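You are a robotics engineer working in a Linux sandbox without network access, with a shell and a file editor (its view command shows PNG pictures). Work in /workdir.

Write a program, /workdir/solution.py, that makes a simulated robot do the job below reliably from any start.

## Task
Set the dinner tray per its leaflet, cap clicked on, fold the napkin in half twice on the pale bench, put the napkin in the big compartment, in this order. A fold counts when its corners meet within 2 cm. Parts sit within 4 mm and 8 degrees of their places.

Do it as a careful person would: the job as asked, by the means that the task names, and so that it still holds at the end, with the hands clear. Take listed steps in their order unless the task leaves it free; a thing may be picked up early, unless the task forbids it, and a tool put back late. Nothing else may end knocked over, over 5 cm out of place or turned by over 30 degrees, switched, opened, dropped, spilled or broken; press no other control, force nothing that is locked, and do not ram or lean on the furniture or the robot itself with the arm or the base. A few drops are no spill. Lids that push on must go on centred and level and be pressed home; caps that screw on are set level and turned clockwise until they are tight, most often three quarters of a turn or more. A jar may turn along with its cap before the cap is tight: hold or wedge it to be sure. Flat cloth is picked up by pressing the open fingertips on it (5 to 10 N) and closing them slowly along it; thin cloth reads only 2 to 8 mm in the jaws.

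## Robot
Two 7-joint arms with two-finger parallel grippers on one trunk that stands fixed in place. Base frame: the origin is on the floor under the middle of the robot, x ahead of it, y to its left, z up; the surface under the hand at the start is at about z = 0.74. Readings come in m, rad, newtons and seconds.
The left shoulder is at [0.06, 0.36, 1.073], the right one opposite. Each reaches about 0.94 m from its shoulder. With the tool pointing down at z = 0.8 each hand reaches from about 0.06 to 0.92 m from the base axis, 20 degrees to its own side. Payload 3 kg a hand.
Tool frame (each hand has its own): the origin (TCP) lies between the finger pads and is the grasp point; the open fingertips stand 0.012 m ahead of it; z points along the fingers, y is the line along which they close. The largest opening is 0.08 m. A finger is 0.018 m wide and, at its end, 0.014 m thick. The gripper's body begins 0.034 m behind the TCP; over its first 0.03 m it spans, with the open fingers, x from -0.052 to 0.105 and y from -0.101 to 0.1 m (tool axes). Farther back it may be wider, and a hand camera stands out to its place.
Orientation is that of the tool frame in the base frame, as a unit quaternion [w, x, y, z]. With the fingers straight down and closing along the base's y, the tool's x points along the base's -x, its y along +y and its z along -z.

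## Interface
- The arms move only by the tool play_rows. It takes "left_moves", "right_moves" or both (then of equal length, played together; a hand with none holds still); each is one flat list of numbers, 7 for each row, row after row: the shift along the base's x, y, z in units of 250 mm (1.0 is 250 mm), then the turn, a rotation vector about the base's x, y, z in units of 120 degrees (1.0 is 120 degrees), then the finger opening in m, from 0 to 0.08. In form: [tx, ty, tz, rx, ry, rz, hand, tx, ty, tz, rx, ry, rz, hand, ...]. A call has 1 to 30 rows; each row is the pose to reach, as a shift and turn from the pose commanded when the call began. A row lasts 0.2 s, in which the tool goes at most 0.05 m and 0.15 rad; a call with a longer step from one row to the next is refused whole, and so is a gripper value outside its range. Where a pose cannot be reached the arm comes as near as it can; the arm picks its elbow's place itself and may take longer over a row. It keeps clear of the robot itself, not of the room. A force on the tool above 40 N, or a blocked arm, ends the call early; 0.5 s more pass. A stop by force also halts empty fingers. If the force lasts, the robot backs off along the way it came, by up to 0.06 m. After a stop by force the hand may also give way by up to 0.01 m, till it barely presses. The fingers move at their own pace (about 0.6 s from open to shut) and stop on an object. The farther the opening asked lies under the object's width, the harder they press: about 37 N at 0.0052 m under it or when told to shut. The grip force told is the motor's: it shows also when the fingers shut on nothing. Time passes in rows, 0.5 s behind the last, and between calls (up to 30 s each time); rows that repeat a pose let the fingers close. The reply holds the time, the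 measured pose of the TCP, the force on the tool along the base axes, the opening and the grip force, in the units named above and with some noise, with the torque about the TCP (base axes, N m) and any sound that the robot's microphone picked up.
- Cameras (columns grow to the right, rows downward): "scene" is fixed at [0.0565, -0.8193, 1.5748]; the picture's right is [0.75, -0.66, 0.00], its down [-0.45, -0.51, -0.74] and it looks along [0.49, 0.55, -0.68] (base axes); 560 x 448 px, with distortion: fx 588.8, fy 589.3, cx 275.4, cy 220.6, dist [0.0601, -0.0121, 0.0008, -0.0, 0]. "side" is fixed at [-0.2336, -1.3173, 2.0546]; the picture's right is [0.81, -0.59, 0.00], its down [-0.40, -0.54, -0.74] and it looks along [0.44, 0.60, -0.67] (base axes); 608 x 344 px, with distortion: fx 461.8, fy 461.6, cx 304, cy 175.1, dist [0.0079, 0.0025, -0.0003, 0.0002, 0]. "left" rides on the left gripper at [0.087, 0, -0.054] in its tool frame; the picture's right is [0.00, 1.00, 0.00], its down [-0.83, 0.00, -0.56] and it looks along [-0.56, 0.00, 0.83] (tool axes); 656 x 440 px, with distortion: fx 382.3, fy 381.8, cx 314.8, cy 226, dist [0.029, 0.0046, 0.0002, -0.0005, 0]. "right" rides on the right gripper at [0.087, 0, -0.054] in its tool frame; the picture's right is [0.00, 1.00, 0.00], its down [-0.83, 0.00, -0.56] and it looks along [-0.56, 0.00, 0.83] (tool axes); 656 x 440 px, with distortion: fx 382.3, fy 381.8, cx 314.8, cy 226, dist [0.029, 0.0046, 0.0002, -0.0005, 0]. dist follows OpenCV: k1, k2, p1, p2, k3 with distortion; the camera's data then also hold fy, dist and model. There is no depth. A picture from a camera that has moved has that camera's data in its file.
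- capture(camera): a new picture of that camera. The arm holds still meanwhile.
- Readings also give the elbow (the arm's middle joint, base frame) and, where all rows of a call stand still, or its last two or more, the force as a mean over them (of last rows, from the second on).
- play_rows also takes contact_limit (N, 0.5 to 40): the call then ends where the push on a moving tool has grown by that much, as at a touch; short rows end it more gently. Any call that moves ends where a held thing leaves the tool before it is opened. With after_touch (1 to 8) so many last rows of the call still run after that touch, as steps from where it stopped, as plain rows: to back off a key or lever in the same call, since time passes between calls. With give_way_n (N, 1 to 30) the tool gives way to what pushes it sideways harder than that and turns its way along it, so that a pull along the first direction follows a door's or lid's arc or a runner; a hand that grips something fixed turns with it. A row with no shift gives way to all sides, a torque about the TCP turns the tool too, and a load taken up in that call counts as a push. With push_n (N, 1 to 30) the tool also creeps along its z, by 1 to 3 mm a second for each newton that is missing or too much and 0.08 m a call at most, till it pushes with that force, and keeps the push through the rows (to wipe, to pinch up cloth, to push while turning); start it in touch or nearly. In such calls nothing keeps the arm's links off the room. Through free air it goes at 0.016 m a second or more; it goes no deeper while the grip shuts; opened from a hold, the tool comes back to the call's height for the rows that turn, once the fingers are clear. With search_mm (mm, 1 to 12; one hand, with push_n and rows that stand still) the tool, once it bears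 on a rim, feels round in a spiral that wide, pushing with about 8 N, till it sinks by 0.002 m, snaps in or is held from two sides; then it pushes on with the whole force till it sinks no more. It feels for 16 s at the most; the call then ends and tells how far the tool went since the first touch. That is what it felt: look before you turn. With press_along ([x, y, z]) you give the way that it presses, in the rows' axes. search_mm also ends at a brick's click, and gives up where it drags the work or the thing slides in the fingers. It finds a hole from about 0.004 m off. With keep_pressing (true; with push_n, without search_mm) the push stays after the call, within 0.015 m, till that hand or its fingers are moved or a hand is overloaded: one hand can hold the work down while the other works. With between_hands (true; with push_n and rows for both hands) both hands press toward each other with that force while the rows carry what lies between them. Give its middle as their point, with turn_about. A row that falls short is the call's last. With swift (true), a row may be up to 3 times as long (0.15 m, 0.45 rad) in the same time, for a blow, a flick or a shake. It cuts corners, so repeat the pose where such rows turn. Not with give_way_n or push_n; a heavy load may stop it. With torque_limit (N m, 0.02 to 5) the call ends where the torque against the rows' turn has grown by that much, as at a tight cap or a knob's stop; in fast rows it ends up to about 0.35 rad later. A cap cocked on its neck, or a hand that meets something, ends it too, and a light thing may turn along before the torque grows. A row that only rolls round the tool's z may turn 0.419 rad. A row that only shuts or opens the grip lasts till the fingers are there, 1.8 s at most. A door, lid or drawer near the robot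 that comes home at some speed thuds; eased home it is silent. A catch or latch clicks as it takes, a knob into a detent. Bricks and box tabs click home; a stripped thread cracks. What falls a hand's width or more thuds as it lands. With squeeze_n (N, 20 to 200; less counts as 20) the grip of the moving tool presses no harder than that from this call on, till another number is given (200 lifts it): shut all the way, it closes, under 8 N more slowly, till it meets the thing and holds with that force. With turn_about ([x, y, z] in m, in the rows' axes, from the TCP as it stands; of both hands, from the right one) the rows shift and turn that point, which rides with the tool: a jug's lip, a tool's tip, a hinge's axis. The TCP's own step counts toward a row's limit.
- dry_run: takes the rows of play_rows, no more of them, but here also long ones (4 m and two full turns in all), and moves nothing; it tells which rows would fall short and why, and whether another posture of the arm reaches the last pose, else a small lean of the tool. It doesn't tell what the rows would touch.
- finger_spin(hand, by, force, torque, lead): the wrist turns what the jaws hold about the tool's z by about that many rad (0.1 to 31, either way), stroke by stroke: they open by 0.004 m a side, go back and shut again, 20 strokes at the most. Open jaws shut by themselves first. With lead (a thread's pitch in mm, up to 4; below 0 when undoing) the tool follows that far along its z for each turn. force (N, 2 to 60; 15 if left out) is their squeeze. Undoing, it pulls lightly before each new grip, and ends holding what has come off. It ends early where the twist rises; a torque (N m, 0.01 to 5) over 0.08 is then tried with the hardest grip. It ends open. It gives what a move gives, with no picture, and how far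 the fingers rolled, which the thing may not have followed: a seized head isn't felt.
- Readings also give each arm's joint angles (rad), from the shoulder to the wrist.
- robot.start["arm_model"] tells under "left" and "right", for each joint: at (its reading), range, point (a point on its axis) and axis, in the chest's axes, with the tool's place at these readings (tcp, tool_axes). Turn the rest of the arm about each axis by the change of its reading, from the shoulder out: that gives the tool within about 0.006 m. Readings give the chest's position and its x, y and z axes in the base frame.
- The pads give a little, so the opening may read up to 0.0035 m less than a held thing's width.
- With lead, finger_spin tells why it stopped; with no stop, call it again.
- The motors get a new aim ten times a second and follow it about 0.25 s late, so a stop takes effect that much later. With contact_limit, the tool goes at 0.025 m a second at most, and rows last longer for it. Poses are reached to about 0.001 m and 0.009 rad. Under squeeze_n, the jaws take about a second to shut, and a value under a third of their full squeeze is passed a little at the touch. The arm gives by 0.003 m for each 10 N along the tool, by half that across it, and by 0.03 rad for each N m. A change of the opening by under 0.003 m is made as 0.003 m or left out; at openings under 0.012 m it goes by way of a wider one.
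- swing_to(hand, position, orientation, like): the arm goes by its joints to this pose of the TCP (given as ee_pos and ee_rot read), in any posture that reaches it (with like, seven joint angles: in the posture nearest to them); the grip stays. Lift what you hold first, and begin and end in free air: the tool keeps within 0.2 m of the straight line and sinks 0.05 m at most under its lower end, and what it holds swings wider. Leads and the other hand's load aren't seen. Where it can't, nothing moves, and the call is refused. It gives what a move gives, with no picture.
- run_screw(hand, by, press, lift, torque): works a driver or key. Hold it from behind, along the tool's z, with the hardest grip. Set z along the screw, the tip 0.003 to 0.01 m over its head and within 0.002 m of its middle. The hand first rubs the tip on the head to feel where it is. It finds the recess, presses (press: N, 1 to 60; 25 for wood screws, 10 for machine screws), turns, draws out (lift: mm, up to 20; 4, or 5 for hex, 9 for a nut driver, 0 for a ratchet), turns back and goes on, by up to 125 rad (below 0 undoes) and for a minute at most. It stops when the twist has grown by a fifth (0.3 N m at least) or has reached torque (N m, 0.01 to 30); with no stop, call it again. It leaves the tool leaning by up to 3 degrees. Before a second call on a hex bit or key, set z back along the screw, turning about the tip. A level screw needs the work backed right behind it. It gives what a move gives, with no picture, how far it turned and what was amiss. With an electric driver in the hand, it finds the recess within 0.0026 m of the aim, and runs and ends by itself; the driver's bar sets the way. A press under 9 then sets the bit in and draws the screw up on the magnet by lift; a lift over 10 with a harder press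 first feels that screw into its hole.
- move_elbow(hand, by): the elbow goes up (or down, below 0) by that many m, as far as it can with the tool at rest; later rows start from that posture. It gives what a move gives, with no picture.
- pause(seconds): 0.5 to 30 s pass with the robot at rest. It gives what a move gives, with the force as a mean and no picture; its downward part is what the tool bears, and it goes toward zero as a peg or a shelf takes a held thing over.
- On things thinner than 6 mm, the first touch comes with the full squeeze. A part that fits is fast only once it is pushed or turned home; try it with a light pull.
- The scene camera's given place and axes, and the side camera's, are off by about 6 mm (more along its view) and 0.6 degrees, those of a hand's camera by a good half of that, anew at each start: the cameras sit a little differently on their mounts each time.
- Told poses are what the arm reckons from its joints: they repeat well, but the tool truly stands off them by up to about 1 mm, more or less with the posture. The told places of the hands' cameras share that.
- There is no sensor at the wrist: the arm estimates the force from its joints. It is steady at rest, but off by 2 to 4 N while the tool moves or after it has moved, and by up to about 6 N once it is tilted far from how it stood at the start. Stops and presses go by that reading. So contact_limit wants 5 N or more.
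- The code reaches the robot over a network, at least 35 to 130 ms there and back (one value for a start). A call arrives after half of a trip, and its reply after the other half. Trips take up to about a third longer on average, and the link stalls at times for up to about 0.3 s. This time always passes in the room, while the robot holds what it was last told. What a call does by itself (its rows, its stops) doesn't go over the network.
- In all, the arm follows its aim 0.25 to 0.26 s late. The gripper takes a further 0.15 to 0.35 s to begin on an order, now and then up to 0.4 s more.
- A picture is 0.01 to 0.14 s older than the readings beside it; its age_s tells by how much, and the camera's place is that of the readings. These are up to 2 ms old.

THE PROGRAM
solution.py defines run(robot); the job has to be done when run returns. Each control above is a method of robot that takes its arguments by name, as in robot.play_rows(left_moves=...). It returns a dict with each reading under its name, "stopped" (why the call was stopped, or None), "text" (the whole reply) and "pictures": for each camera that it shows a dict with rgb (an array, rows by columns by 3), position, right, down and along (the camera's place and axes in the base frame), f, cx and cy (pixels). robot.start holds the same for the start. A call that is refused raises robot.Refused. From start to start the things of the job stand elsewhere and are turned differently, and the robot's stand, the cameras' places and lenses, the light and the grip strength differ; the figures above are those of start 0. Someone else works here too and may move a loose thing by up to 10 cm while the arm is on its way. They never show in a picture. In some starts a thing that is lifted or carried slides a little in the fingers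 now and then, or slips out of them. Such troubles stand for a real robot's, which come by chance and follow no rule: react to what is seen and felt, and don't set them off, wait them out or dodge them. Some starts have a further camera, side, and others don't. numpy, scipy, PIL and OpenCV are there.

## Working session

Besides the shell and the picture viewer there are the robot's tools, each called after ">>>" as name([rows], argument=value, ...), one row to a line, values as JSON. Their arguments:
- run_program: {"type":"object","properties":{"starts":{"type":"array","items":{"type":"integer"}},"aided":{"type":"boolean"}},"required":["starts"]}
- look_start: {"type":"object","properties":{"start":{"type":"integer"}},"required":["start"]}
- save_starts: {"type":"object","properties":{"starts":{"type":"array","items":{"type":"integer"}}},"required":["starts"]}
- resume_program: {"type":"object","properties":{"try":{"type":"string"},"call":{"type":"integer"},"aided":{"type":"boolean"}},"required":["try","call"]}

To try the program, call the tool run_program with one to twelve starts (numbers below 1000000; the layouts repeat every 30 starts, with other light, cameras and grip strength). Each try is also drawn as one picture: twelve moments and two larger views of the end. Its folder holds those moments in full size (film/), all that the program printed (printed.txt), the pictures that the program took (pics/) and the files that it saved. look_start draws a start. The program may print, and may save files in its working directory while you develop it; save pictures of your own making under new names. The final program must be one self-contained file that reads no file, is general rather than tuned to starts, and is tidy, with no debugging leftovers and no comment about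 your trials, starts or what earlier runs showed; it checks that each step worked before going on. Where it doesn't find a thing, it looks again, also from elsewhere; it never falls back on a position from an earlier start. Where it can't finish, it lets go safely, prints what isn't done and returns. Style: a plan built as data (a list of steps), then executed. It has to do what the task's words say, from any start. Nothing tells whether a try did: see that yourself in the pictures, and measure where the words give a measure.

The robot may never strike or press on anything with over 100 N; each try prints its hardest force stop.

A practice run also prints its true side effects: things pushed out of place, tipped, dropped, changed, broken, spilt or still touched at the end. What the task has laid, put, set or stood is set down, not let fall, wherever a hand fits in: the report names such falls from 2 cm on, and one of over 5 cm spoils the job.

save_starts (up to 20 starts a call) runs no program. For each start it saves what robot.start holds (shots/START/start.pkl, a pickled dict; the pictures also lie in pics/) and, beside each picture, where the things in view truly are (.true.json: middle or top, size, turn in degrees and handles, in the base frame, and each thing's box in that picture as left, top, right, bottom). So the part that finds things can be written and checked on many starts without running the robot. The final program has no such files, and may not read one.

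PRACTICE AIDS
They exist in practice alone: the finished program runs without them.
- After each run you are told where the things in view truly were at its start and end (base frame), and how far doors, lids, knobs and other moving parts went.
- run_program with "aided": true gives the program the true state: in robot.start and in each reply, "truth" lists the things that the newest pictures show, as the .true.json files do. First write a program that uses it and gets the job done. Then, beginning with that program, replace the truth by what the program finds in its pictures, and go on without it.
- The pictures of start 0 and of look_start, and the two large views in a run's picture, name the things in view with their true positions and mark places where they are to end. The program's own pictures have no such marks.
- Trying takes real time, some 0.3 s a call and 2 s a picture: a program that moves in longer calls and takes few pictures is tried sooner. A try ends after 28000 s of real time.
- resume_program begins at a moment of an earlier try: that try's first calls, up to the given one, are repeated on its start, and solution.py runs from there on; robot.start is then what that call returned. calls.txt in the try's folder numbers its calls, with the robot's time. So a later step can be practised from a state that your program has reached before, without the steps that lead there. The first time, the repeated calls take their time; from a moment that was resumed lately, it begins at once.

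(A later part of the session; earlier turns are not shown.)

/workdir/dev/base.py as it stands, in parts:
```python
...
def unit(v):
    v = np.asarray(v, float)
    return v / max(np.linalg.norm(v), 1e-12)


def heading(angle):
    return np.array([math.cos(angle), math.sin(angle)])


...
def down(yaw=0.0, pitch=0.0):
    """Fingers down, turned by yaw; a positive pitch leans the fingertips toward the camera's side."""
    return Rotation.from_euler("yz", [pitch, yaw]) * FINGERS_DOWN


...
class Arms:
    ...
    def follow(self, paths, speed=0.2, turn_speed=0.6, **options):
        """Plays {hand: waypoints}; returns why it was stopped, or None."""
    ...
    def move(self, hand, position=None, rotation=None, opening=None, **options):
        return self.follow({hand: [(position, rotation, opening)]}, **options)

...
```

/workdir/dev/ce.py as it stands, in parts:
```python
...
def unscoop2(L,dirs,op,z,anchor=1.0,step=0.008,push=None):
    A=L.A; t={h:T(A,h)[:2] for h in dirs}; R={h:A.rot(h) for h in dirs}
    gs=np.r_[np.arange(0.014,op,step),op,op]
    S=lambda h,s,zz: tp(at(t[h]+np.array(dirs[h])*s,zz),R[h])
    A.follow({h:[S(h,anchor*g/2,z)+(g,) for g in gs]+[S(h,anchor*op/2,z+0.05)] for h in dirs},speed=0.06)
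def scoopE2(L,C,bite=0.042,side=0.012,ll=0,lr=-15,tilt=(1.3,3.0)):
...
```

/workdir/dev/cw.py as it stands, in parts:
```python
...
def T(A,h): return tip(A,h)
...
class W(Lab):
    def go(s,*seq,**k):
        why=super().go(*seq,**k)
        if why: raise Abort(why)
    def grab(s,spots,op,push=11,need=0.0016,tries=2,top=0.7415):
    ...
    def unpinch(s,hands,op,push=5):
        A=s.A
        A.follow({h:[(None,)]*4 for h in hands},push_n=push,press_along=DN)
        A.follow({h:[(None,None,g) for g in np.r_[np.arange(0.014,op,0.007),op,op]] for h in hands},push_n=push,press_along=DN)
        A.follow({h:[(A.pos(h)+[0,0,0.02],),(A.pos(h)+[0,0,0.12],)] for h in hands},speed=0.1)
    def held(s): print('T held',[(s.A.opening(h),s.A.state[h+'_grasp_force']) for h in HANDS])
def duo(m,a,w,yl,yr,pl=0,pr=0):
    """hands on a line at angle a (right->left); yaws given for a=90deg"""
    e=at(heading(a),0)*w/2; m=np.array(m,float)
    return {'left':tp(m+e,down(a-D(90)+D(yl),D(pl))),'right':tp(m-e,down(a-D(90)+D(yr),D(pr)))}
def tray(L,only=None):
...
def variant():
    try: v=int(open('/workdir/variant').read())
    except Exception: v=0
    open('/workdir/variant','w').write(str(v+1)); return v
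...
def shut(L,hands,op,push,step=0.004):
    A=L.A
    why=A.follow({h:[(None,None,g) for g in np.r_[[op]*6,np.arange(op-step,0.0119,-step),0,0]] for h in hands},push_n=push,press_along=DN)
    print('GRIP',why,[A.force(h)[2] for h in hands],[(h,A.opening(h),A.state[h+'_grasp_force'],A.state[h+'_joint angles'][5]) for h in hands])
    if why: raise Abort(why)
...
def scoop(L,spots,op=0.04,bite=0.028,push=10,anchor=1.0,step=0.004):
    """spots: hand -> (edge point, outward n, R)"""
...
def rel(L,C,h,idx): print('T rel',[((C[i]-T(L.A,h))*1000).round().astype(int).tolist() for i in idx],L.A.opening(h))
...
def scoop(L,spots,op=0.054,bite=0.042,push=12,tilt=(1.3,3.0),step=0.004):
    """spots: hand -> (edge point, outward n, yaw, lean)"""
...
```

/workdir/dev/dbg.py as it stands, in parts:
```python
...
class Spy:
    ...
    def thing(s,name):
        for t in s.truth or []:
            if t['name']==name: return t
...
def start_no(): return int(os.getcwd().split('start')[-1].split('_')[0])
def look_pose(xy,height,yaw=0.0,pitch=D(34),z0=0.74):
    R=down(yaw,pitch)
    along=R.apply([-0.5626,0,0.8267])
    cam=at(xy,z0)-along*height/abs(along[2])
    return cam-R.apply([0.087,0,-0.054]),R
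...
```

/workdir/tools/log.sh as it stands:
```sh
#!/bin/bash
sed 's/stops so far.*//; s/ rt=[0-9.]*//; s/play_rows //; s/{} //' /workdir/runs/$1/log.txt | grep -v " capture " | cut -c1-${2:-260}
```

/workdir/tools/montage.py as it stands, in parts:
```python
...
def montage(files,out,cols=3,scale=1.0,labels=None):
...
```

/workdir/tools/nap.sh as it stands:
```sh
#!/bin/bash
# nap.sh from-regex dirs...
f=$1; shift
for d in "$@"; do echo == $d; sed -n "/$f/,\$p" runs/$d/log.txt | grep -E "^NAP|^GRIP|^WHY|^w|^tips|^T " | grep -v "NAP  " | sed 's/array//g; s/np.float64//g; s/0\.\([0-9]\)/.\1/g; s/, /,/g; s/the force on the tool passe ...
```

View /workdir/view/out.png

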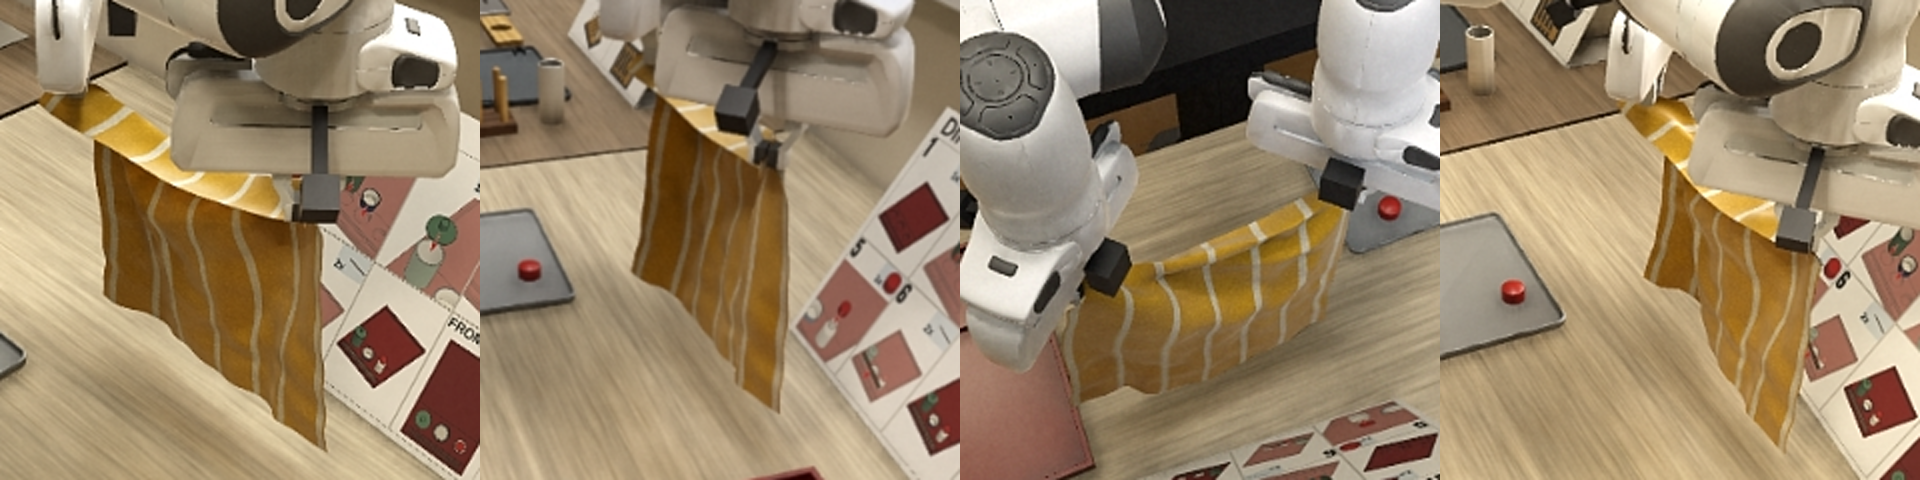

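```bash
cd /workdir; echo 0 > variant
cat > solution.py <<'E'
import sys; sys.path.insert(0,'/workdir/dev')
from ce import *
def run(robot):
    L=W(robot); A=L.A; v=variant(); y=-0.2
    k=[dict(w=0.266,yl=-45,yr=45,yr2=20),dict(w=0.266,yl=0,yr=0,yr2=0),dict(w=0.235,yl=-45,yr=45,yr2=20)][v%3]; print('T',k)
    P=lambda x,z,yr=k['yr'],w=k['w']: duo([x,y,z],D(90),w,k['yl'],yr)
    try:
        L.go(P(0.63,1.06)); L.cap('left'); L.cap('right','hang'); L.cap('scene')
        L.go(P(0.63,1.025),P(0.50,0.90),P(0.44,0.83,yr=0),speed=0.1); L.cap('left'); L.cap('right','mid')
        L.go(P(0.39,0.79,yr=0),P(0.36,0.76,yr=0),P(0.345,0.747,yr=k['yr2'],w=0.266),speed=0.1); L.cap('left'); L.cap('right','low')
        L.go(*[{h:(None,None,g) for h in HANDS} for g in (0.014,0.022,0.03,0.04,0.045,0.045)]); 
        L.go({h:(A.pos(h)+[0,0,0.1],) for h in HANDS},speed=0.1)
        L.top('laid',(0.5,y),0.38)
    except Abort as e: print('WHY abort',e)
E
```

```text
(no output)
```

>>> resume_program(try="023_start4", call=53, aided=true)

```text
start 4: the program ran to its end; ended at 124 s after 12 calls; force stops 0; side effects: none; picture: runs/054_start4/film.png
truly, at the start (base frame, m): tea cup middle [0.45, 0.169, 0.78], turned -92.0 degrees; dipping dish middle [0.447, 0.087, 0.757], turned -92.0 degrees; vinegar flask middle [0.444, 0.012, 0.779], turned -92.0 degrees; tea cup lid middle [0.526, 0.127, 0.758], turned -92.0 degrees; walnut chopstick middle [0.358, 0.093, 0.759], turned -92.0 degrees; walnut chopstick middle [0.392, 0.091, 0.759], turned -92.0 degrees; flask cap middle [0.523, 0.037, 0.754], turned -92.0 degrees; napkin middle [0.672, 0.264, 0.757], its own corners [[0.613, 0.327, 0.741], [0.594, 0.187, 0.741], [0.751, 0.198, 0.741], [0.734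, 0.344, 0.741]], 25% lying open; pale bench top [0.696, -0.25, 0.74], turned -90.0 degrees; big compartment top [0.576, -0.525, 0.745], turned -90.0 degrees; grey prep tray middle [0.45, 0.089, 0.748], turned -92.0 degrees; dinner tray leaflet middle [0.847, -0.306, 0.873], turned -97.0 degrees; dinner tray middle [0.521, -0.525, 0.748], turned -90.0 degrees; bamboo peg middle [0.509, 0.525, 0.791], turned -90.0 degrees; bamboo peg middle [0.465, 0.525, 0.791], turned -90.0 degrees; bamboo peg middle [0.553, 0.525, 0.791], turned -90.0 degrees
truly, at the end (base frame, m): tea cup middle [0.428, -0.45, 0.781], turned -92.0 degrees; dipping dish middle [0.428, -0.525, 0.758], turned -52.0 degrees; vinegar flask middle [0.429, -0.6, 0.78], turned -47.0 degrees; tea cup lid middle [0.428, -0.45, 0.825], turned -122.0 degrees; walnut chopstick middle [0.358, 0.093, 0.759], turned -92.0 degrees; walnut chopstick middle [0.392, 0.091, 0.759], turned -92.0 degrees; flask cap middle [0.523, 0.037, 0.754], turned -92.0 degrees; napkin middle [0.472, -0.204, 0.742], its own corners [[0.306, -0.05, 0.741], [0.326, -0.361, 0.746], [0.629, -0.356, 0.741], [0.612, -0.036, 0.741]], 97% lying open; pale bench top [0.696, -0.25, 0.74], turned -90.0 degrees; big compartment top [0.576, -0.525, 0.745], turned -90.0 degrees; grey prep tray middle [0.45, 0.089, 0.748], turned -92.0 degrees; dinner tray middle [0.521, -0.525, 0.748], turned -90.0 degrees
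```

>>> resume_program(try="023_start4", call=53, aided=true)

```text
start 4: the program ran to its end; ended at 125 s after 12 calls; force stops 0; side effects: none; picture: runs/055_start4/film.png
truly, at the start (base frame, m): tea cup middle [0.45, 0.169, 0.78], turned -92.0 degrees; dipping dish middle [0.447, 0.087, 0.757], turned -92.0 degrees; vinegar flask middle [0.444, 0.012, 0.779], turned -92.0 degrees; tea cup lid middle [0.526, 0.127, 0.758], turned -92.0 degrees; walnut chopstick middle [0.358, 0.093, 0.759], turned -92.0 degrees; walnut chopstick middle [0.392, 0.091, 0.759], turned -92.0 degrees; flask cap middle [0.523, 0.037, 0.754], turned -92.0 degrees; napkin middle [0.672, 0.264, 0.757], its own corners [[0.613, 0.327, 0.741], [0.594, 0.187, 0.741], [0.751, 0.198, 0.741], [0.734, 0.344, 0.741]], 25% lying open; pale bench top [0.696, -0.25, 0.74], turned -90.0 degrees; big compartment top [0.576, -0.525, 0.745], turned -90.0 degrees; grey prep tray middle [0.45, 0.089, 0.748], turned -92.0 degrees; dinner tray leaflet middle [0.847, -0.306, 0.873], turned -97.0 degrees; dinner tray middle [0.521, -0.525, 0.748], turned -90.0 degrees; bamboo peg middle [0.509, 0.525, 0.791], turned -90.0 degrees; bamboo peg middle [0.465, 0.525, 0.791], turned -90.0 degrees; bamboo peg middle [0.553, 0.525, 0.791], turned -90.0 degrees
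truly, at the end (base frame, m): tea cup middle [0.428, -0.45, 0.781], turned -92.0 degrees; dipping dish middle [0.428, -0.525, 0.758], turned -52.0 degrees; vinegar flask middle [0.429, -0.6, 0.78], turned -47.0 degrees; tea cup lid middle [0.428, -0.45, 0.825], turned -122.0 degrees; walnut chopstick middle [0.358, 0.096, 0.759], turned -93.0 degrees; walnut chopstick middle [0.392, 0.095, 0.759], turned -93.0 degrees; flask cap middle [0.523, 0.039, 0.754], turned -93.0 degrees; napkin middle [0.47, -0.197, 0.742], its own corners [[0.312, -0.055, 0.741], [0.327, -0.33, 0.742], [0.628, -0.345, 0.741], [0.61, -0.03, 0.741]], 92% lying open; pale bench top [0.696, -0.25, 0.74], turned -90.0 degrees; big compartment top [0.576, -0.525, 0.745], turned -90.0 degrees; grey prep tray middle [0.45, 0.092, 0.748], turned -93.0 degrees; dinner tray middle [0.521, -0.525, 0.748], turned -90.0 degrees
```

>>> resume_program(try="023_start4", call=53, aided=true)

```text
start 4: the program ran to its end; ended at 124 s after 12 calls; force stops 0; side effects: none; picture: runs/056_start4/film.png
truly, at the start (base frame, m): tea cup middle [0.45, 0.169, 0.78], turned -92.0 degrees; dipping dish middle [0.447, 0.087, 0.757], turned -92.0 degrees; vinegar flask middle [0.444, 0.012, 0.779], turned -92.0 degrees; tea cup lid middle [0.526, 0.127, 0.758], turned -92.0 degrees; walnut chopstick middle [0.358, 0.093, 0.759], turned -92.0 degrees; walnut chopstick middle [0.392, 0.091, 0.759], turned -92.0 degrees; flask cap middle [0.523, 0.037, 0.754], turned -92.0 degrees; napkin middle [0.672, 0.264, 0.757], its own corners [[0.613, 0.327, 0.741], [0.594, 0.187, 0.741], [0.751, 0.198, 0.741], [0.734, 0.344, 0.741]], 25% lying open; pale bench top [0.696, -0.25,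 0.74], turned -90.0 degrees; big compartment top [0.576, -0.525, 0.745], turned -90.0 degrees; grey prep tray middle [0.45, 0.089, 0.748], turned -92.0 degrees; dinner tray leaflet middle [0.847, -0.306, 0.873], turned -97.0 degrees; dinner tray middle [0.521, -0.525, 0.748], turned -90.0 degrees; bamboo peg middle [0.509, 0.525, 0.791], turned -90.0 degrees; bamboo peg middle [0.465, 0.525, 0.791], turned -90.0 degrees; bamboo peg middle [0.553, 0.525, 0.791], turned -90.0 degrees
truly, at the end (base frame, m): tea cup middle [0.428, -0.45, 0.781], turned -92.0 degrees; dipping dish middle [0.428, -0.525, 0.758], turned -52.0 degrees; vinegar flask middle [0.429, -0.6, 0.78], turned -47.0 degrees; tea cup lid middle [0.428, -0.45, 0.825], turned -122.0 degrees; walnut chopstick middle [0.358, 0.093, 0.759], turned -92.0 degrees; walnut chopstick middle [0.392, 0.091, 0.759], turned -92.0 degrees; flask cap middle [0.523, 0.037, 0.754], turned -92.0 degrees; napkin middle [0.473, -0.202, 0.743], its own corners [[0.329, -0.05, 0.741], [0.33, -0.354, 0.746], [0.627, -0.355, 0.741], [0.609, -0.036, 0.741]], 92% lying open; pale bench top [0.696, -0.25, 0.74], turned -90.0 degrees; big compartment top [0.576, -0.525, 0.745], turned -90.0 degrees; grey prep tray middle [0.45, 0.089, 0.748], turned -92.0 degrees; dinner tray middle [0.521, -0.525, 0.748], turned -90.0 degrees
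```

```bash
cd /workdir; python3 - <<'E'
import sys,glob
sys.path.insert(0,'/workdir/tools'); from montage import montage
import cv2
fs=[]
for r in ['054','055','056']:
    l=[f for f in sorted(glob.glob(f'/workdir/runs/{r}_*/pics/*.png')) if '/000_' not in f and 'scene' not in f and 'side' not in f]
    fs+=l[-7:]
montage([cv2.imread(f) for f in fs],'/workdir/view/out.png',7,0.42,[f[14:] for f in fs])
E
tools/nap.sh "^T" 054_start4 055_start4 056_start4
```

```text
== 054_start4
T {'w': .266,'yl': -45,'yr': 45,'yr2': 20}
NAP hang [[.607,-.042,1.045],[.618,-.345,1.072],[.643,-.349,.802],[.648,-.05,.816]],1.073,.17 d03 233 d12 271 d01 304 d02 393 d13 392 d23 299
NAP mid [[.409,-.046,.821],[.423,-.333,.843],[.635,-.359,.741],[.64,-.04,.741]],.846,.68 d03 245 d12 237 d01 288 d02 394 d13 379 d23 319
NAP low [[.312,-.046,.741],[.33,-.339,.76],[.629,-.356,.741],[.612,-.036,.741]],.763,.93 d03 300 d12 300 d01 294 d02 443 d13 414 d23 320
WHY fell short
WHY abort fell short
== 055_start4
T {'w': .266,'yl': 0,'yr': 0,'yr2': 0}
NAP hang [[.595,-.063,1.047],[.613,-.332,1.073],[.65,-.331,.801],[.668,-.034,.816]],1.073,.15 d03 244 d12 275 d01 271 d02 368 d13 397 d23 298
NAP mid [[.406,-.063,.819],[.423,-.333,.842],[.638,-.344,.741],[.625,-.029,.741]],.843,.63 d03 235 d12 238 d01 272 d02 373 d13 379 d23 315
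NAP low [[.329,-.054,.747],[.33,-.333,.76],[.627,-.344,.741],[.609,-.029,.741]],.762,.88 d03 281 d12 298 d01 279 d02 416 d13 413 d23 316
WHY fell short
WHY abort fell short
== 056_start4
T {'w': .235,'yl': -45,'yr': 45,'yr2': 20}
NAP hang [[.61,-.052,1.049],[.618,-.329,1.073],[.647,-.349,.804],[.652,-.065,.815]],1.074,.17 d03 238 d12 271 d01 278 d02 387 d13 371 d23 284
NAP mid [[.421,-.052,.818],[.424,-.318,.843],[.637,-.356,.741],[.611,-.056,.741]],.846,.6 d03 205 d12 239 d01 267 d02 381 d13 338 d23 301
NAP low [[.339,-.045,.741],[.331,-.338,.76],[.627,-.355,.741],[.609,-.036,.741]],.763,.89 d03 270 d12 297 d01 294 d02 423 d13 411 d23 320
WHY fell short
WHY abort fell short
```

View /workdir/view/out.png

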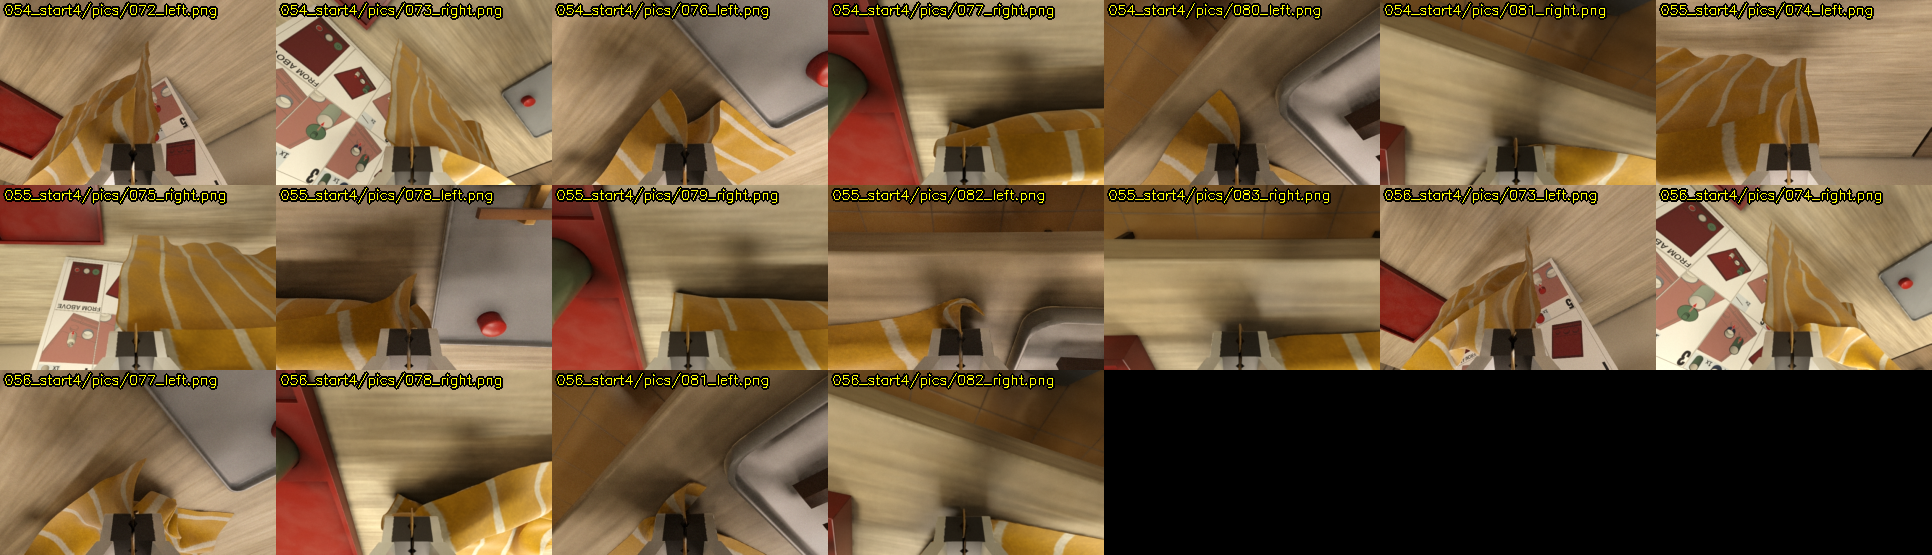

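```bash
cd /workdir; ls runs/054_start4/film; tools/log.sh 054_start4 230 | tail -6; python3 - <<'E'
import sys,glob
sys.path.insert(0,'/workdir/tools'); from montage import montage
import cv2
ims=[cv2.imread(f'/workdir/runs/{r}_start4/film.png') for r in ('054','055','056')]
print(ims[0].shape)
E
```

```text
00_0s.png
01_15s.png
02_22s.png
03_32s.png
04_49s.png
05_62s.png
06_67s.png
07_80s.png
08_93s.png
09_107s.png
10_113s.png
11_124s.png
NAP  ([[0.312, -0.046, 0.741], [0.33, -0.339, 0.76], [0.629, -0.356, 0.741], [0.612, -0.036, 0.741]], 0.763, 0.93) d03 300 d12 300 d01 294 d02 443 d13 414 d23 320
NAP low ([[0.312, -0.046, 0.741], [0.33, -0.339, 0.76], [0.629, -0.356, 0.741], [0.612, -0.036, 0.741]], 0.763, 0.93) d03 300 d12 300 d01 294 d02 443 d13 414 d23 320
  #11 t=122.5 | l[6] [0.3447, -0.0673, 0.7588] F[1.2, -0.2, 0.0] o=0.0446 g=0.2 | r[6] [0.3456, -0.3337, 0.7594] F[0.8, 0.5, 0.0] o=0.0449 g=0.0
  #12 t=124.0 | l[5] [0.3441, -0.0668, 0.8189] F[0.4, 0.4, -1.0] o=0.0446 g=0.1 | r[5] [0.3452, -0.3336, 0.8018] F[0.9, -0.2, 0.1] o=0.0449 g=0.1 || right hand SHORT: row 3 (row 3: joint 4 at its end (1 is at the shoulder); short 
WHY fell short
WHY abort fell short
(1000, 1280, 3)
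```

View /workdir/runs/054_start4/film.png

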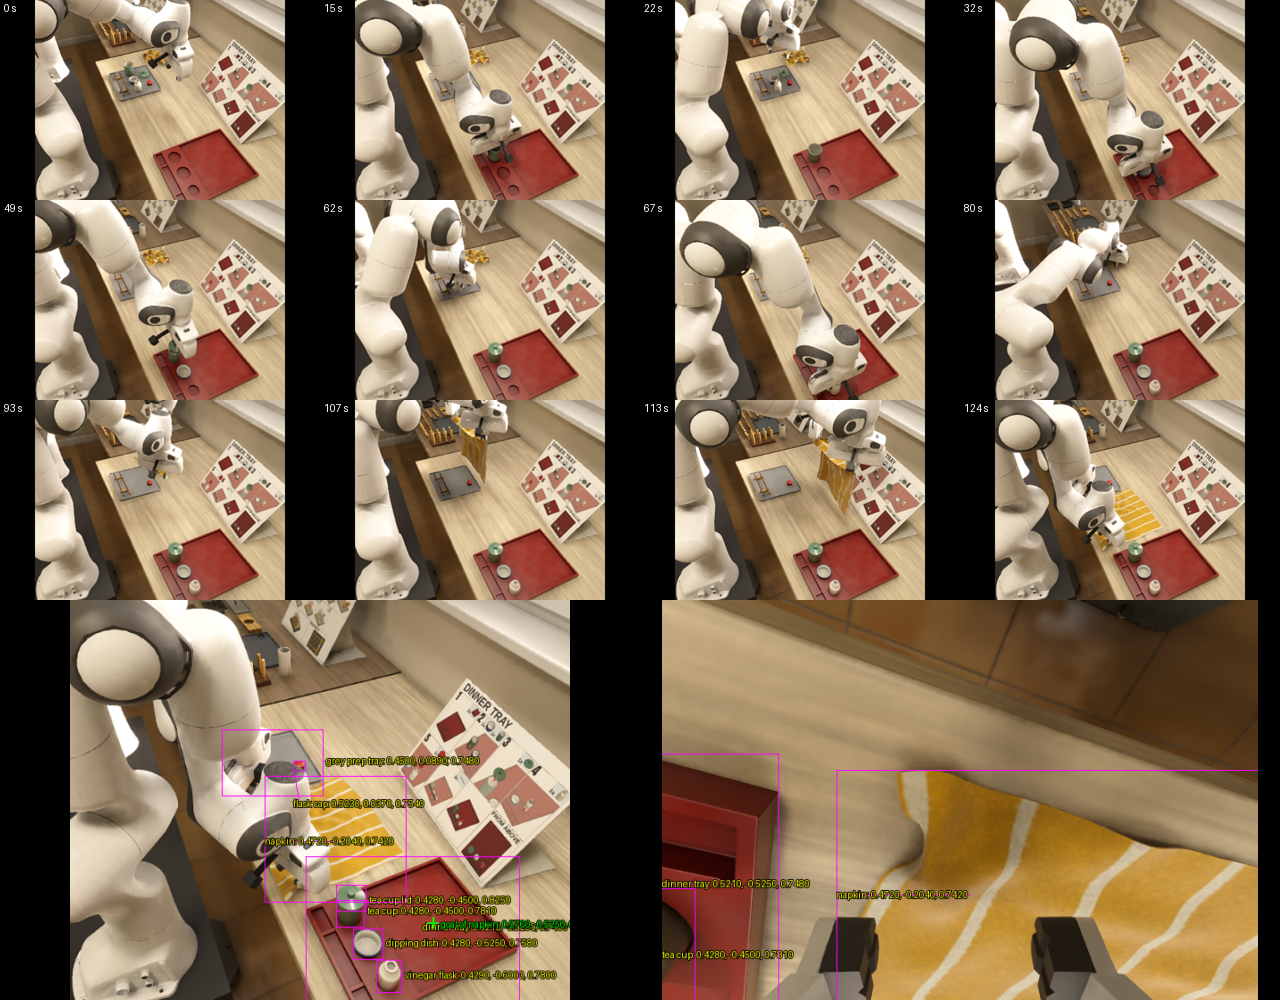

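```bash
cd /workdir
cat > dev/pipe.py <<'E'
from ce import *
class P(W):
    rec=[]
    def cap(s,c,tag='',keep=True):
        C=super().cap(c,tag); r=s.robot.last
        if keep and c in HANDS: s.rec.append((tag,c,r['pictures'][c],s.robot.truth,{k:v for k,v in r.items() if k.startswith(('left','right'))}))
        return C
    def save(s): pickle.dump(s.rec,open('rec.pkl','wb'))
def limits(L):
    t=[t for t in L.robot.start['truth'] if 'dinner tray leaflet' in t['name']]
    t=L.robot.thing('dinner tray leaflet') or (t[0] if t else None)
    if t is None: return 0.71
    a=D(t['yaw']); u=heading(a); n=np.array([-u[1],u[0]]); n*=np.sign(n[0]); c=np.array(t['centre'][:2])-0.0965*n
    return min(c[0]+u[0]*s for s in (-0.21,0.21))
def spreadP(L,xl,y,dx):
    A=L.A
    A.follow({'left':[look_pose([0.66+dx,0.24+dx],0.32,D(-45),D(25))+(0.08,)],'right':[([0.5,-0.15,0.95],down(D(45)),0.04)]})
    C=L.cap('left','heap')
    A.move('left',[0.55,0.55,1.05],down(D(-45)))
    c1=C[1,:2]+0.014
    L.grab({'right':(c1,down(D(45)))},0.04)
    end=c1+(0.035,-0.145)
    A.follow({'right':[(A.pos('right')+[0,0,0.012],),(at(end,0.775),),(at(end,0.76),)]},speed=0.12)
    L.unpinch(['right'],0.04)
    A.follow({'right':[([0.5,-0.15,0.95],)],'left':[look_pose([0.65+dx,0.19+dx],0.38,D(-45),D(25))+(0.08,)]})
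    C=L.cap('left','drawn')
    def spot(i,j,sg):
        u=unit(C[j,:2]-C[i,:2]); n=sg*np.array([-u[1],u[0]])
        return C[i,:2]+0.014*(u+n),down(math.atan2(*(u+n)[::-1]))
    L.grab({'left':spot(0,1,1),'right':spot(1,0,-1)},0.04)
    mid=(T(A,'left')+T(A,'right'))/2; d=T(A,'left')-T(A,'right'); a0=math.atan2(d[1],d[0]); w0=np.linalg.norm(d); print('w0',w0)
    Q=lambda x,y,z,a=D(90),w=0.268,yl=-45,yr=45: duo([x+dx,y,z],a,w,yl,yr)
    x0=min(0.63,xl-dx-0.05)
    L.go(Q(mid[0]-dx,mid[1],0.79,a0,w0),Q(mid[0]-dx,mid[1],0.91,a0),Q(0.56,0.12,1.07,(a0+D(90))/2),Q(0.5,-0.05,1.07),Q(0.5,y,1.07),Q(x0,y,1.06),speed=0.15)
    L.held()
    L.go(Q(x0,y,1.025),Q(0.50,y,0.90),Q(0.43,y,0.825,yr=0),Q(0.375,y,0.80,yr=0),Q(0.365,y,0.765,yr=0),Q(0.35,y,0.747,yr=5),speed=0.1)
    L.go(*[{h:v+(g,) for h,v in Q(0.35-g/5,y,0.747,yr=5).items()} for g in (0.014,0.022,0.03,0.04,0.04)],Q(0.345,y,0.775,yr=0),Q(0.37,y,0.81,yr=0),Q(0.42,y,0.88,yr=0),speed=0.1)
    return L.top('laid',(0.49+dx,y),0.39)
def fold1P(L,C,xm,y0,op=0.045,side=0.014,push=14,bias=0.003):
    A=L.A
    far=np.argsort(-C[:,0])[:2]; near=[3-i for i in far]
    pf=C[far,:2].mean(0); pn=C[near,:2].mean(0); e=unit(pf-pn); a=math.atan2(-e[1],-e[0])%(2*math.pi); u=np.array([-e[1],e[0]])
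    pf=pf-side*e+bias*u; pn=pn+(side+0.004)*e+bias*u; m=(pf+pn)/2; w=np.linalg.norm(pf-pn); print('w1',w,pn,pf)
    Q=lambda x,y,z,a=D(180),w=w: duo([x,y,z],a,w,-90,-90)
    L.go({'left':tp([0.42,0.05,0.92],down(0))+(op,),'right':tp([0.58,-0.3,0.92],down(0))+(op,)},Q(*m,0.82,a),Q(*m,0.765,a))
    L.go(Q(*m,0.746,a),speed=0.06); shut(L,HANDS,op,push,0.008)
    w2=min(w+0.006,0.292)
    L.go(Q(*m,0.80,a),Q(m[0],m[1]+0.04,0.915,a,w2),speed=0.1)
    h=0.16-op/2; S=lambda t,z: Q(xm,y0-t,z,w=w2)
    L.go(S(0,0.74+h+0.03),speed=0.1); L.held()
    L.go(S(0.005,0.74+h+0.005),S(h+0.015,0.765),S(h+0.03,0.75),speed=0.08)
    L.go({k:(None,None,0.025) for k in HANDS},S(h+0.03+op/2,0.755),S(h+0.03+op/2,0.85),speed=0.08)
    return L.top('fold1',(xm+0.01,y0-0.1),0.38)
def fold2P(L,C,x0,y,ahead=0.02,op=0.05,zr=0.751,ll=0,lr=-15):
    A=L.A
    far,free=scoopE2(L,C)
    d=T(A,'left')-T(A,'right'); a=math.atan2(d[1],d[0]); w=np.linalg.norm(d[:2]); m=(T(A,'left')+T(A,'right'))/2
    Q=lambda x,y,z,a=D(90),pl=-14,pr=-14: duo([x,y,z],a,w,-90,90,pl,pr)
    L.go(Q(*m[:2],0.77,a,ll,lr),Q(0.52,y,0.88),Q(0.51,y,1.05),Q(x0,y,1.05),speed=0.12)
    L.held(); L.cap('right','hang2r'); C=L.cap('left','hang2')
    L.go(Q(x0,y,1.025),Q(x0-0.05,y,0.995),Q(x0-0.19,y,0.895),Q(x0-0.135,y,0.89),Q(x0-0.105,y,0.862),speed=0.1)
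    L.cap('right','before2r'); C=L.cap('left','before2'); rel(L,C,'left',far)
    off=C[far,1].mean()-T(A,'left')[1]
    goal=lambda C: C[free,:2].mean(0)+[-ahead,-off-w/2]
    t=goal(C)
    L.go(Q(t[0]-0.06,t[1],0.855),Q(t[0]-0.022,t[1],0.805),speed=0.08); L.cap('right','mid2r'); C=L.cap('left','mid2')
    t=goal(C)
    L.go(Q(t[0]-0.004,t[1],0.77),speed=0.08); L.cap('right','low2r'); C=L.cap('left','low2')
    t=goal(C)
    L.go(Q(*t,zr),speed=0.06)
    L.cap('left','down2'); print('tips',T(A,'left'),T(A,'right'))
    unscoop2(L,{h:(1,0) for h in HANDS},op,zr,1)
    L.cap('left','open2'); L.cap('right','open2r')
    L.go({'left':tp([0.45,0.15,1.0],down(D(-90)))})
    A.move('right',*look_pose((x0-0.09,y),0.28,D(0)),0.08)
    return L.cap('right','fold2')
def transferP(L,C,dx,bite=0.06,tilt=(0.8,2.2),zc=0.785,zr=0.7555):
    A=L.A; h='right'; O=L.O; op=bite+0.012
    p,q=sorted(O[np.argsort(O[:,1])[:2],:2],key=lambda p:p[0]); u=unit(q-p); n=np.array([u[1],-u[0]]); a=math.atan2(u[1],u[0])
    e=q; n=unit(n+u); a+=D(45); print('w3',e,np.linalg.norm(e-[0.06,-0.36]),O[:,:2].tolist())
    A.move(h,at(e-0.03*n,0.84),down(a),op)
    scoop(L,{h:(e,n,a,0)},op,bite,12,tilt)
    A.follow({h:[tp(at(T(A,h),zc),down(a))]},speed=0.05); C=L.cap(h,'up4')
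    d=np.array([dx,dx,0])
    path=[tp(at(p,zc)+d,down(D(yw))) for p,yw in zip(((0.585,-0.34),(0.57,-0.48),(0.565,-0.515)),[25,0,10])]+[tp(at((0.612,-0.565),0.775)+d,down(D(45))),tp(at((0.612,-0.565),zr)+d,down(D(45)))]
    A.follow({h:path},speed=0.08); L.cap(h,'dragged')
    unscoop2(L,{h:unit([1,-1])},0.05,zr)
    A.move(h,*look_pose((0.576+dx,-0.525+dx),0.3,D(90)),0.08)
    return L.cap(h,'end')
E
cat > solution.py <<'E'
import sys; sys.path.insert(0,'/workdir/dev')
from pipe import *
def run(robot):
    L=P(robot); dx=0.05 if start_no()%30==20 else 0
    try:
        L.robot.capture(camera='scene'); xl=limits(L); print('T xl',xl)
        tray(L)
        C=spreadP(L,xl,-0.21+dx,dx); print('T laid at',L.robot.n)
        C=fold1P(L,C,min(0.475+dx,xl-0.07-0.16),-0.09+dx); print('T fold1 at',L.robot.n)
        C=fold2P(L,C,min(0.645+dx,xl-0.07),-0.17+dx); print('T fold2 at',L.robot.n)
        C=transferP(L,C,dx)
    except Abort as e: print('WHY abort',e)
    finally: L.save()
E
```

```text
(no output)
```

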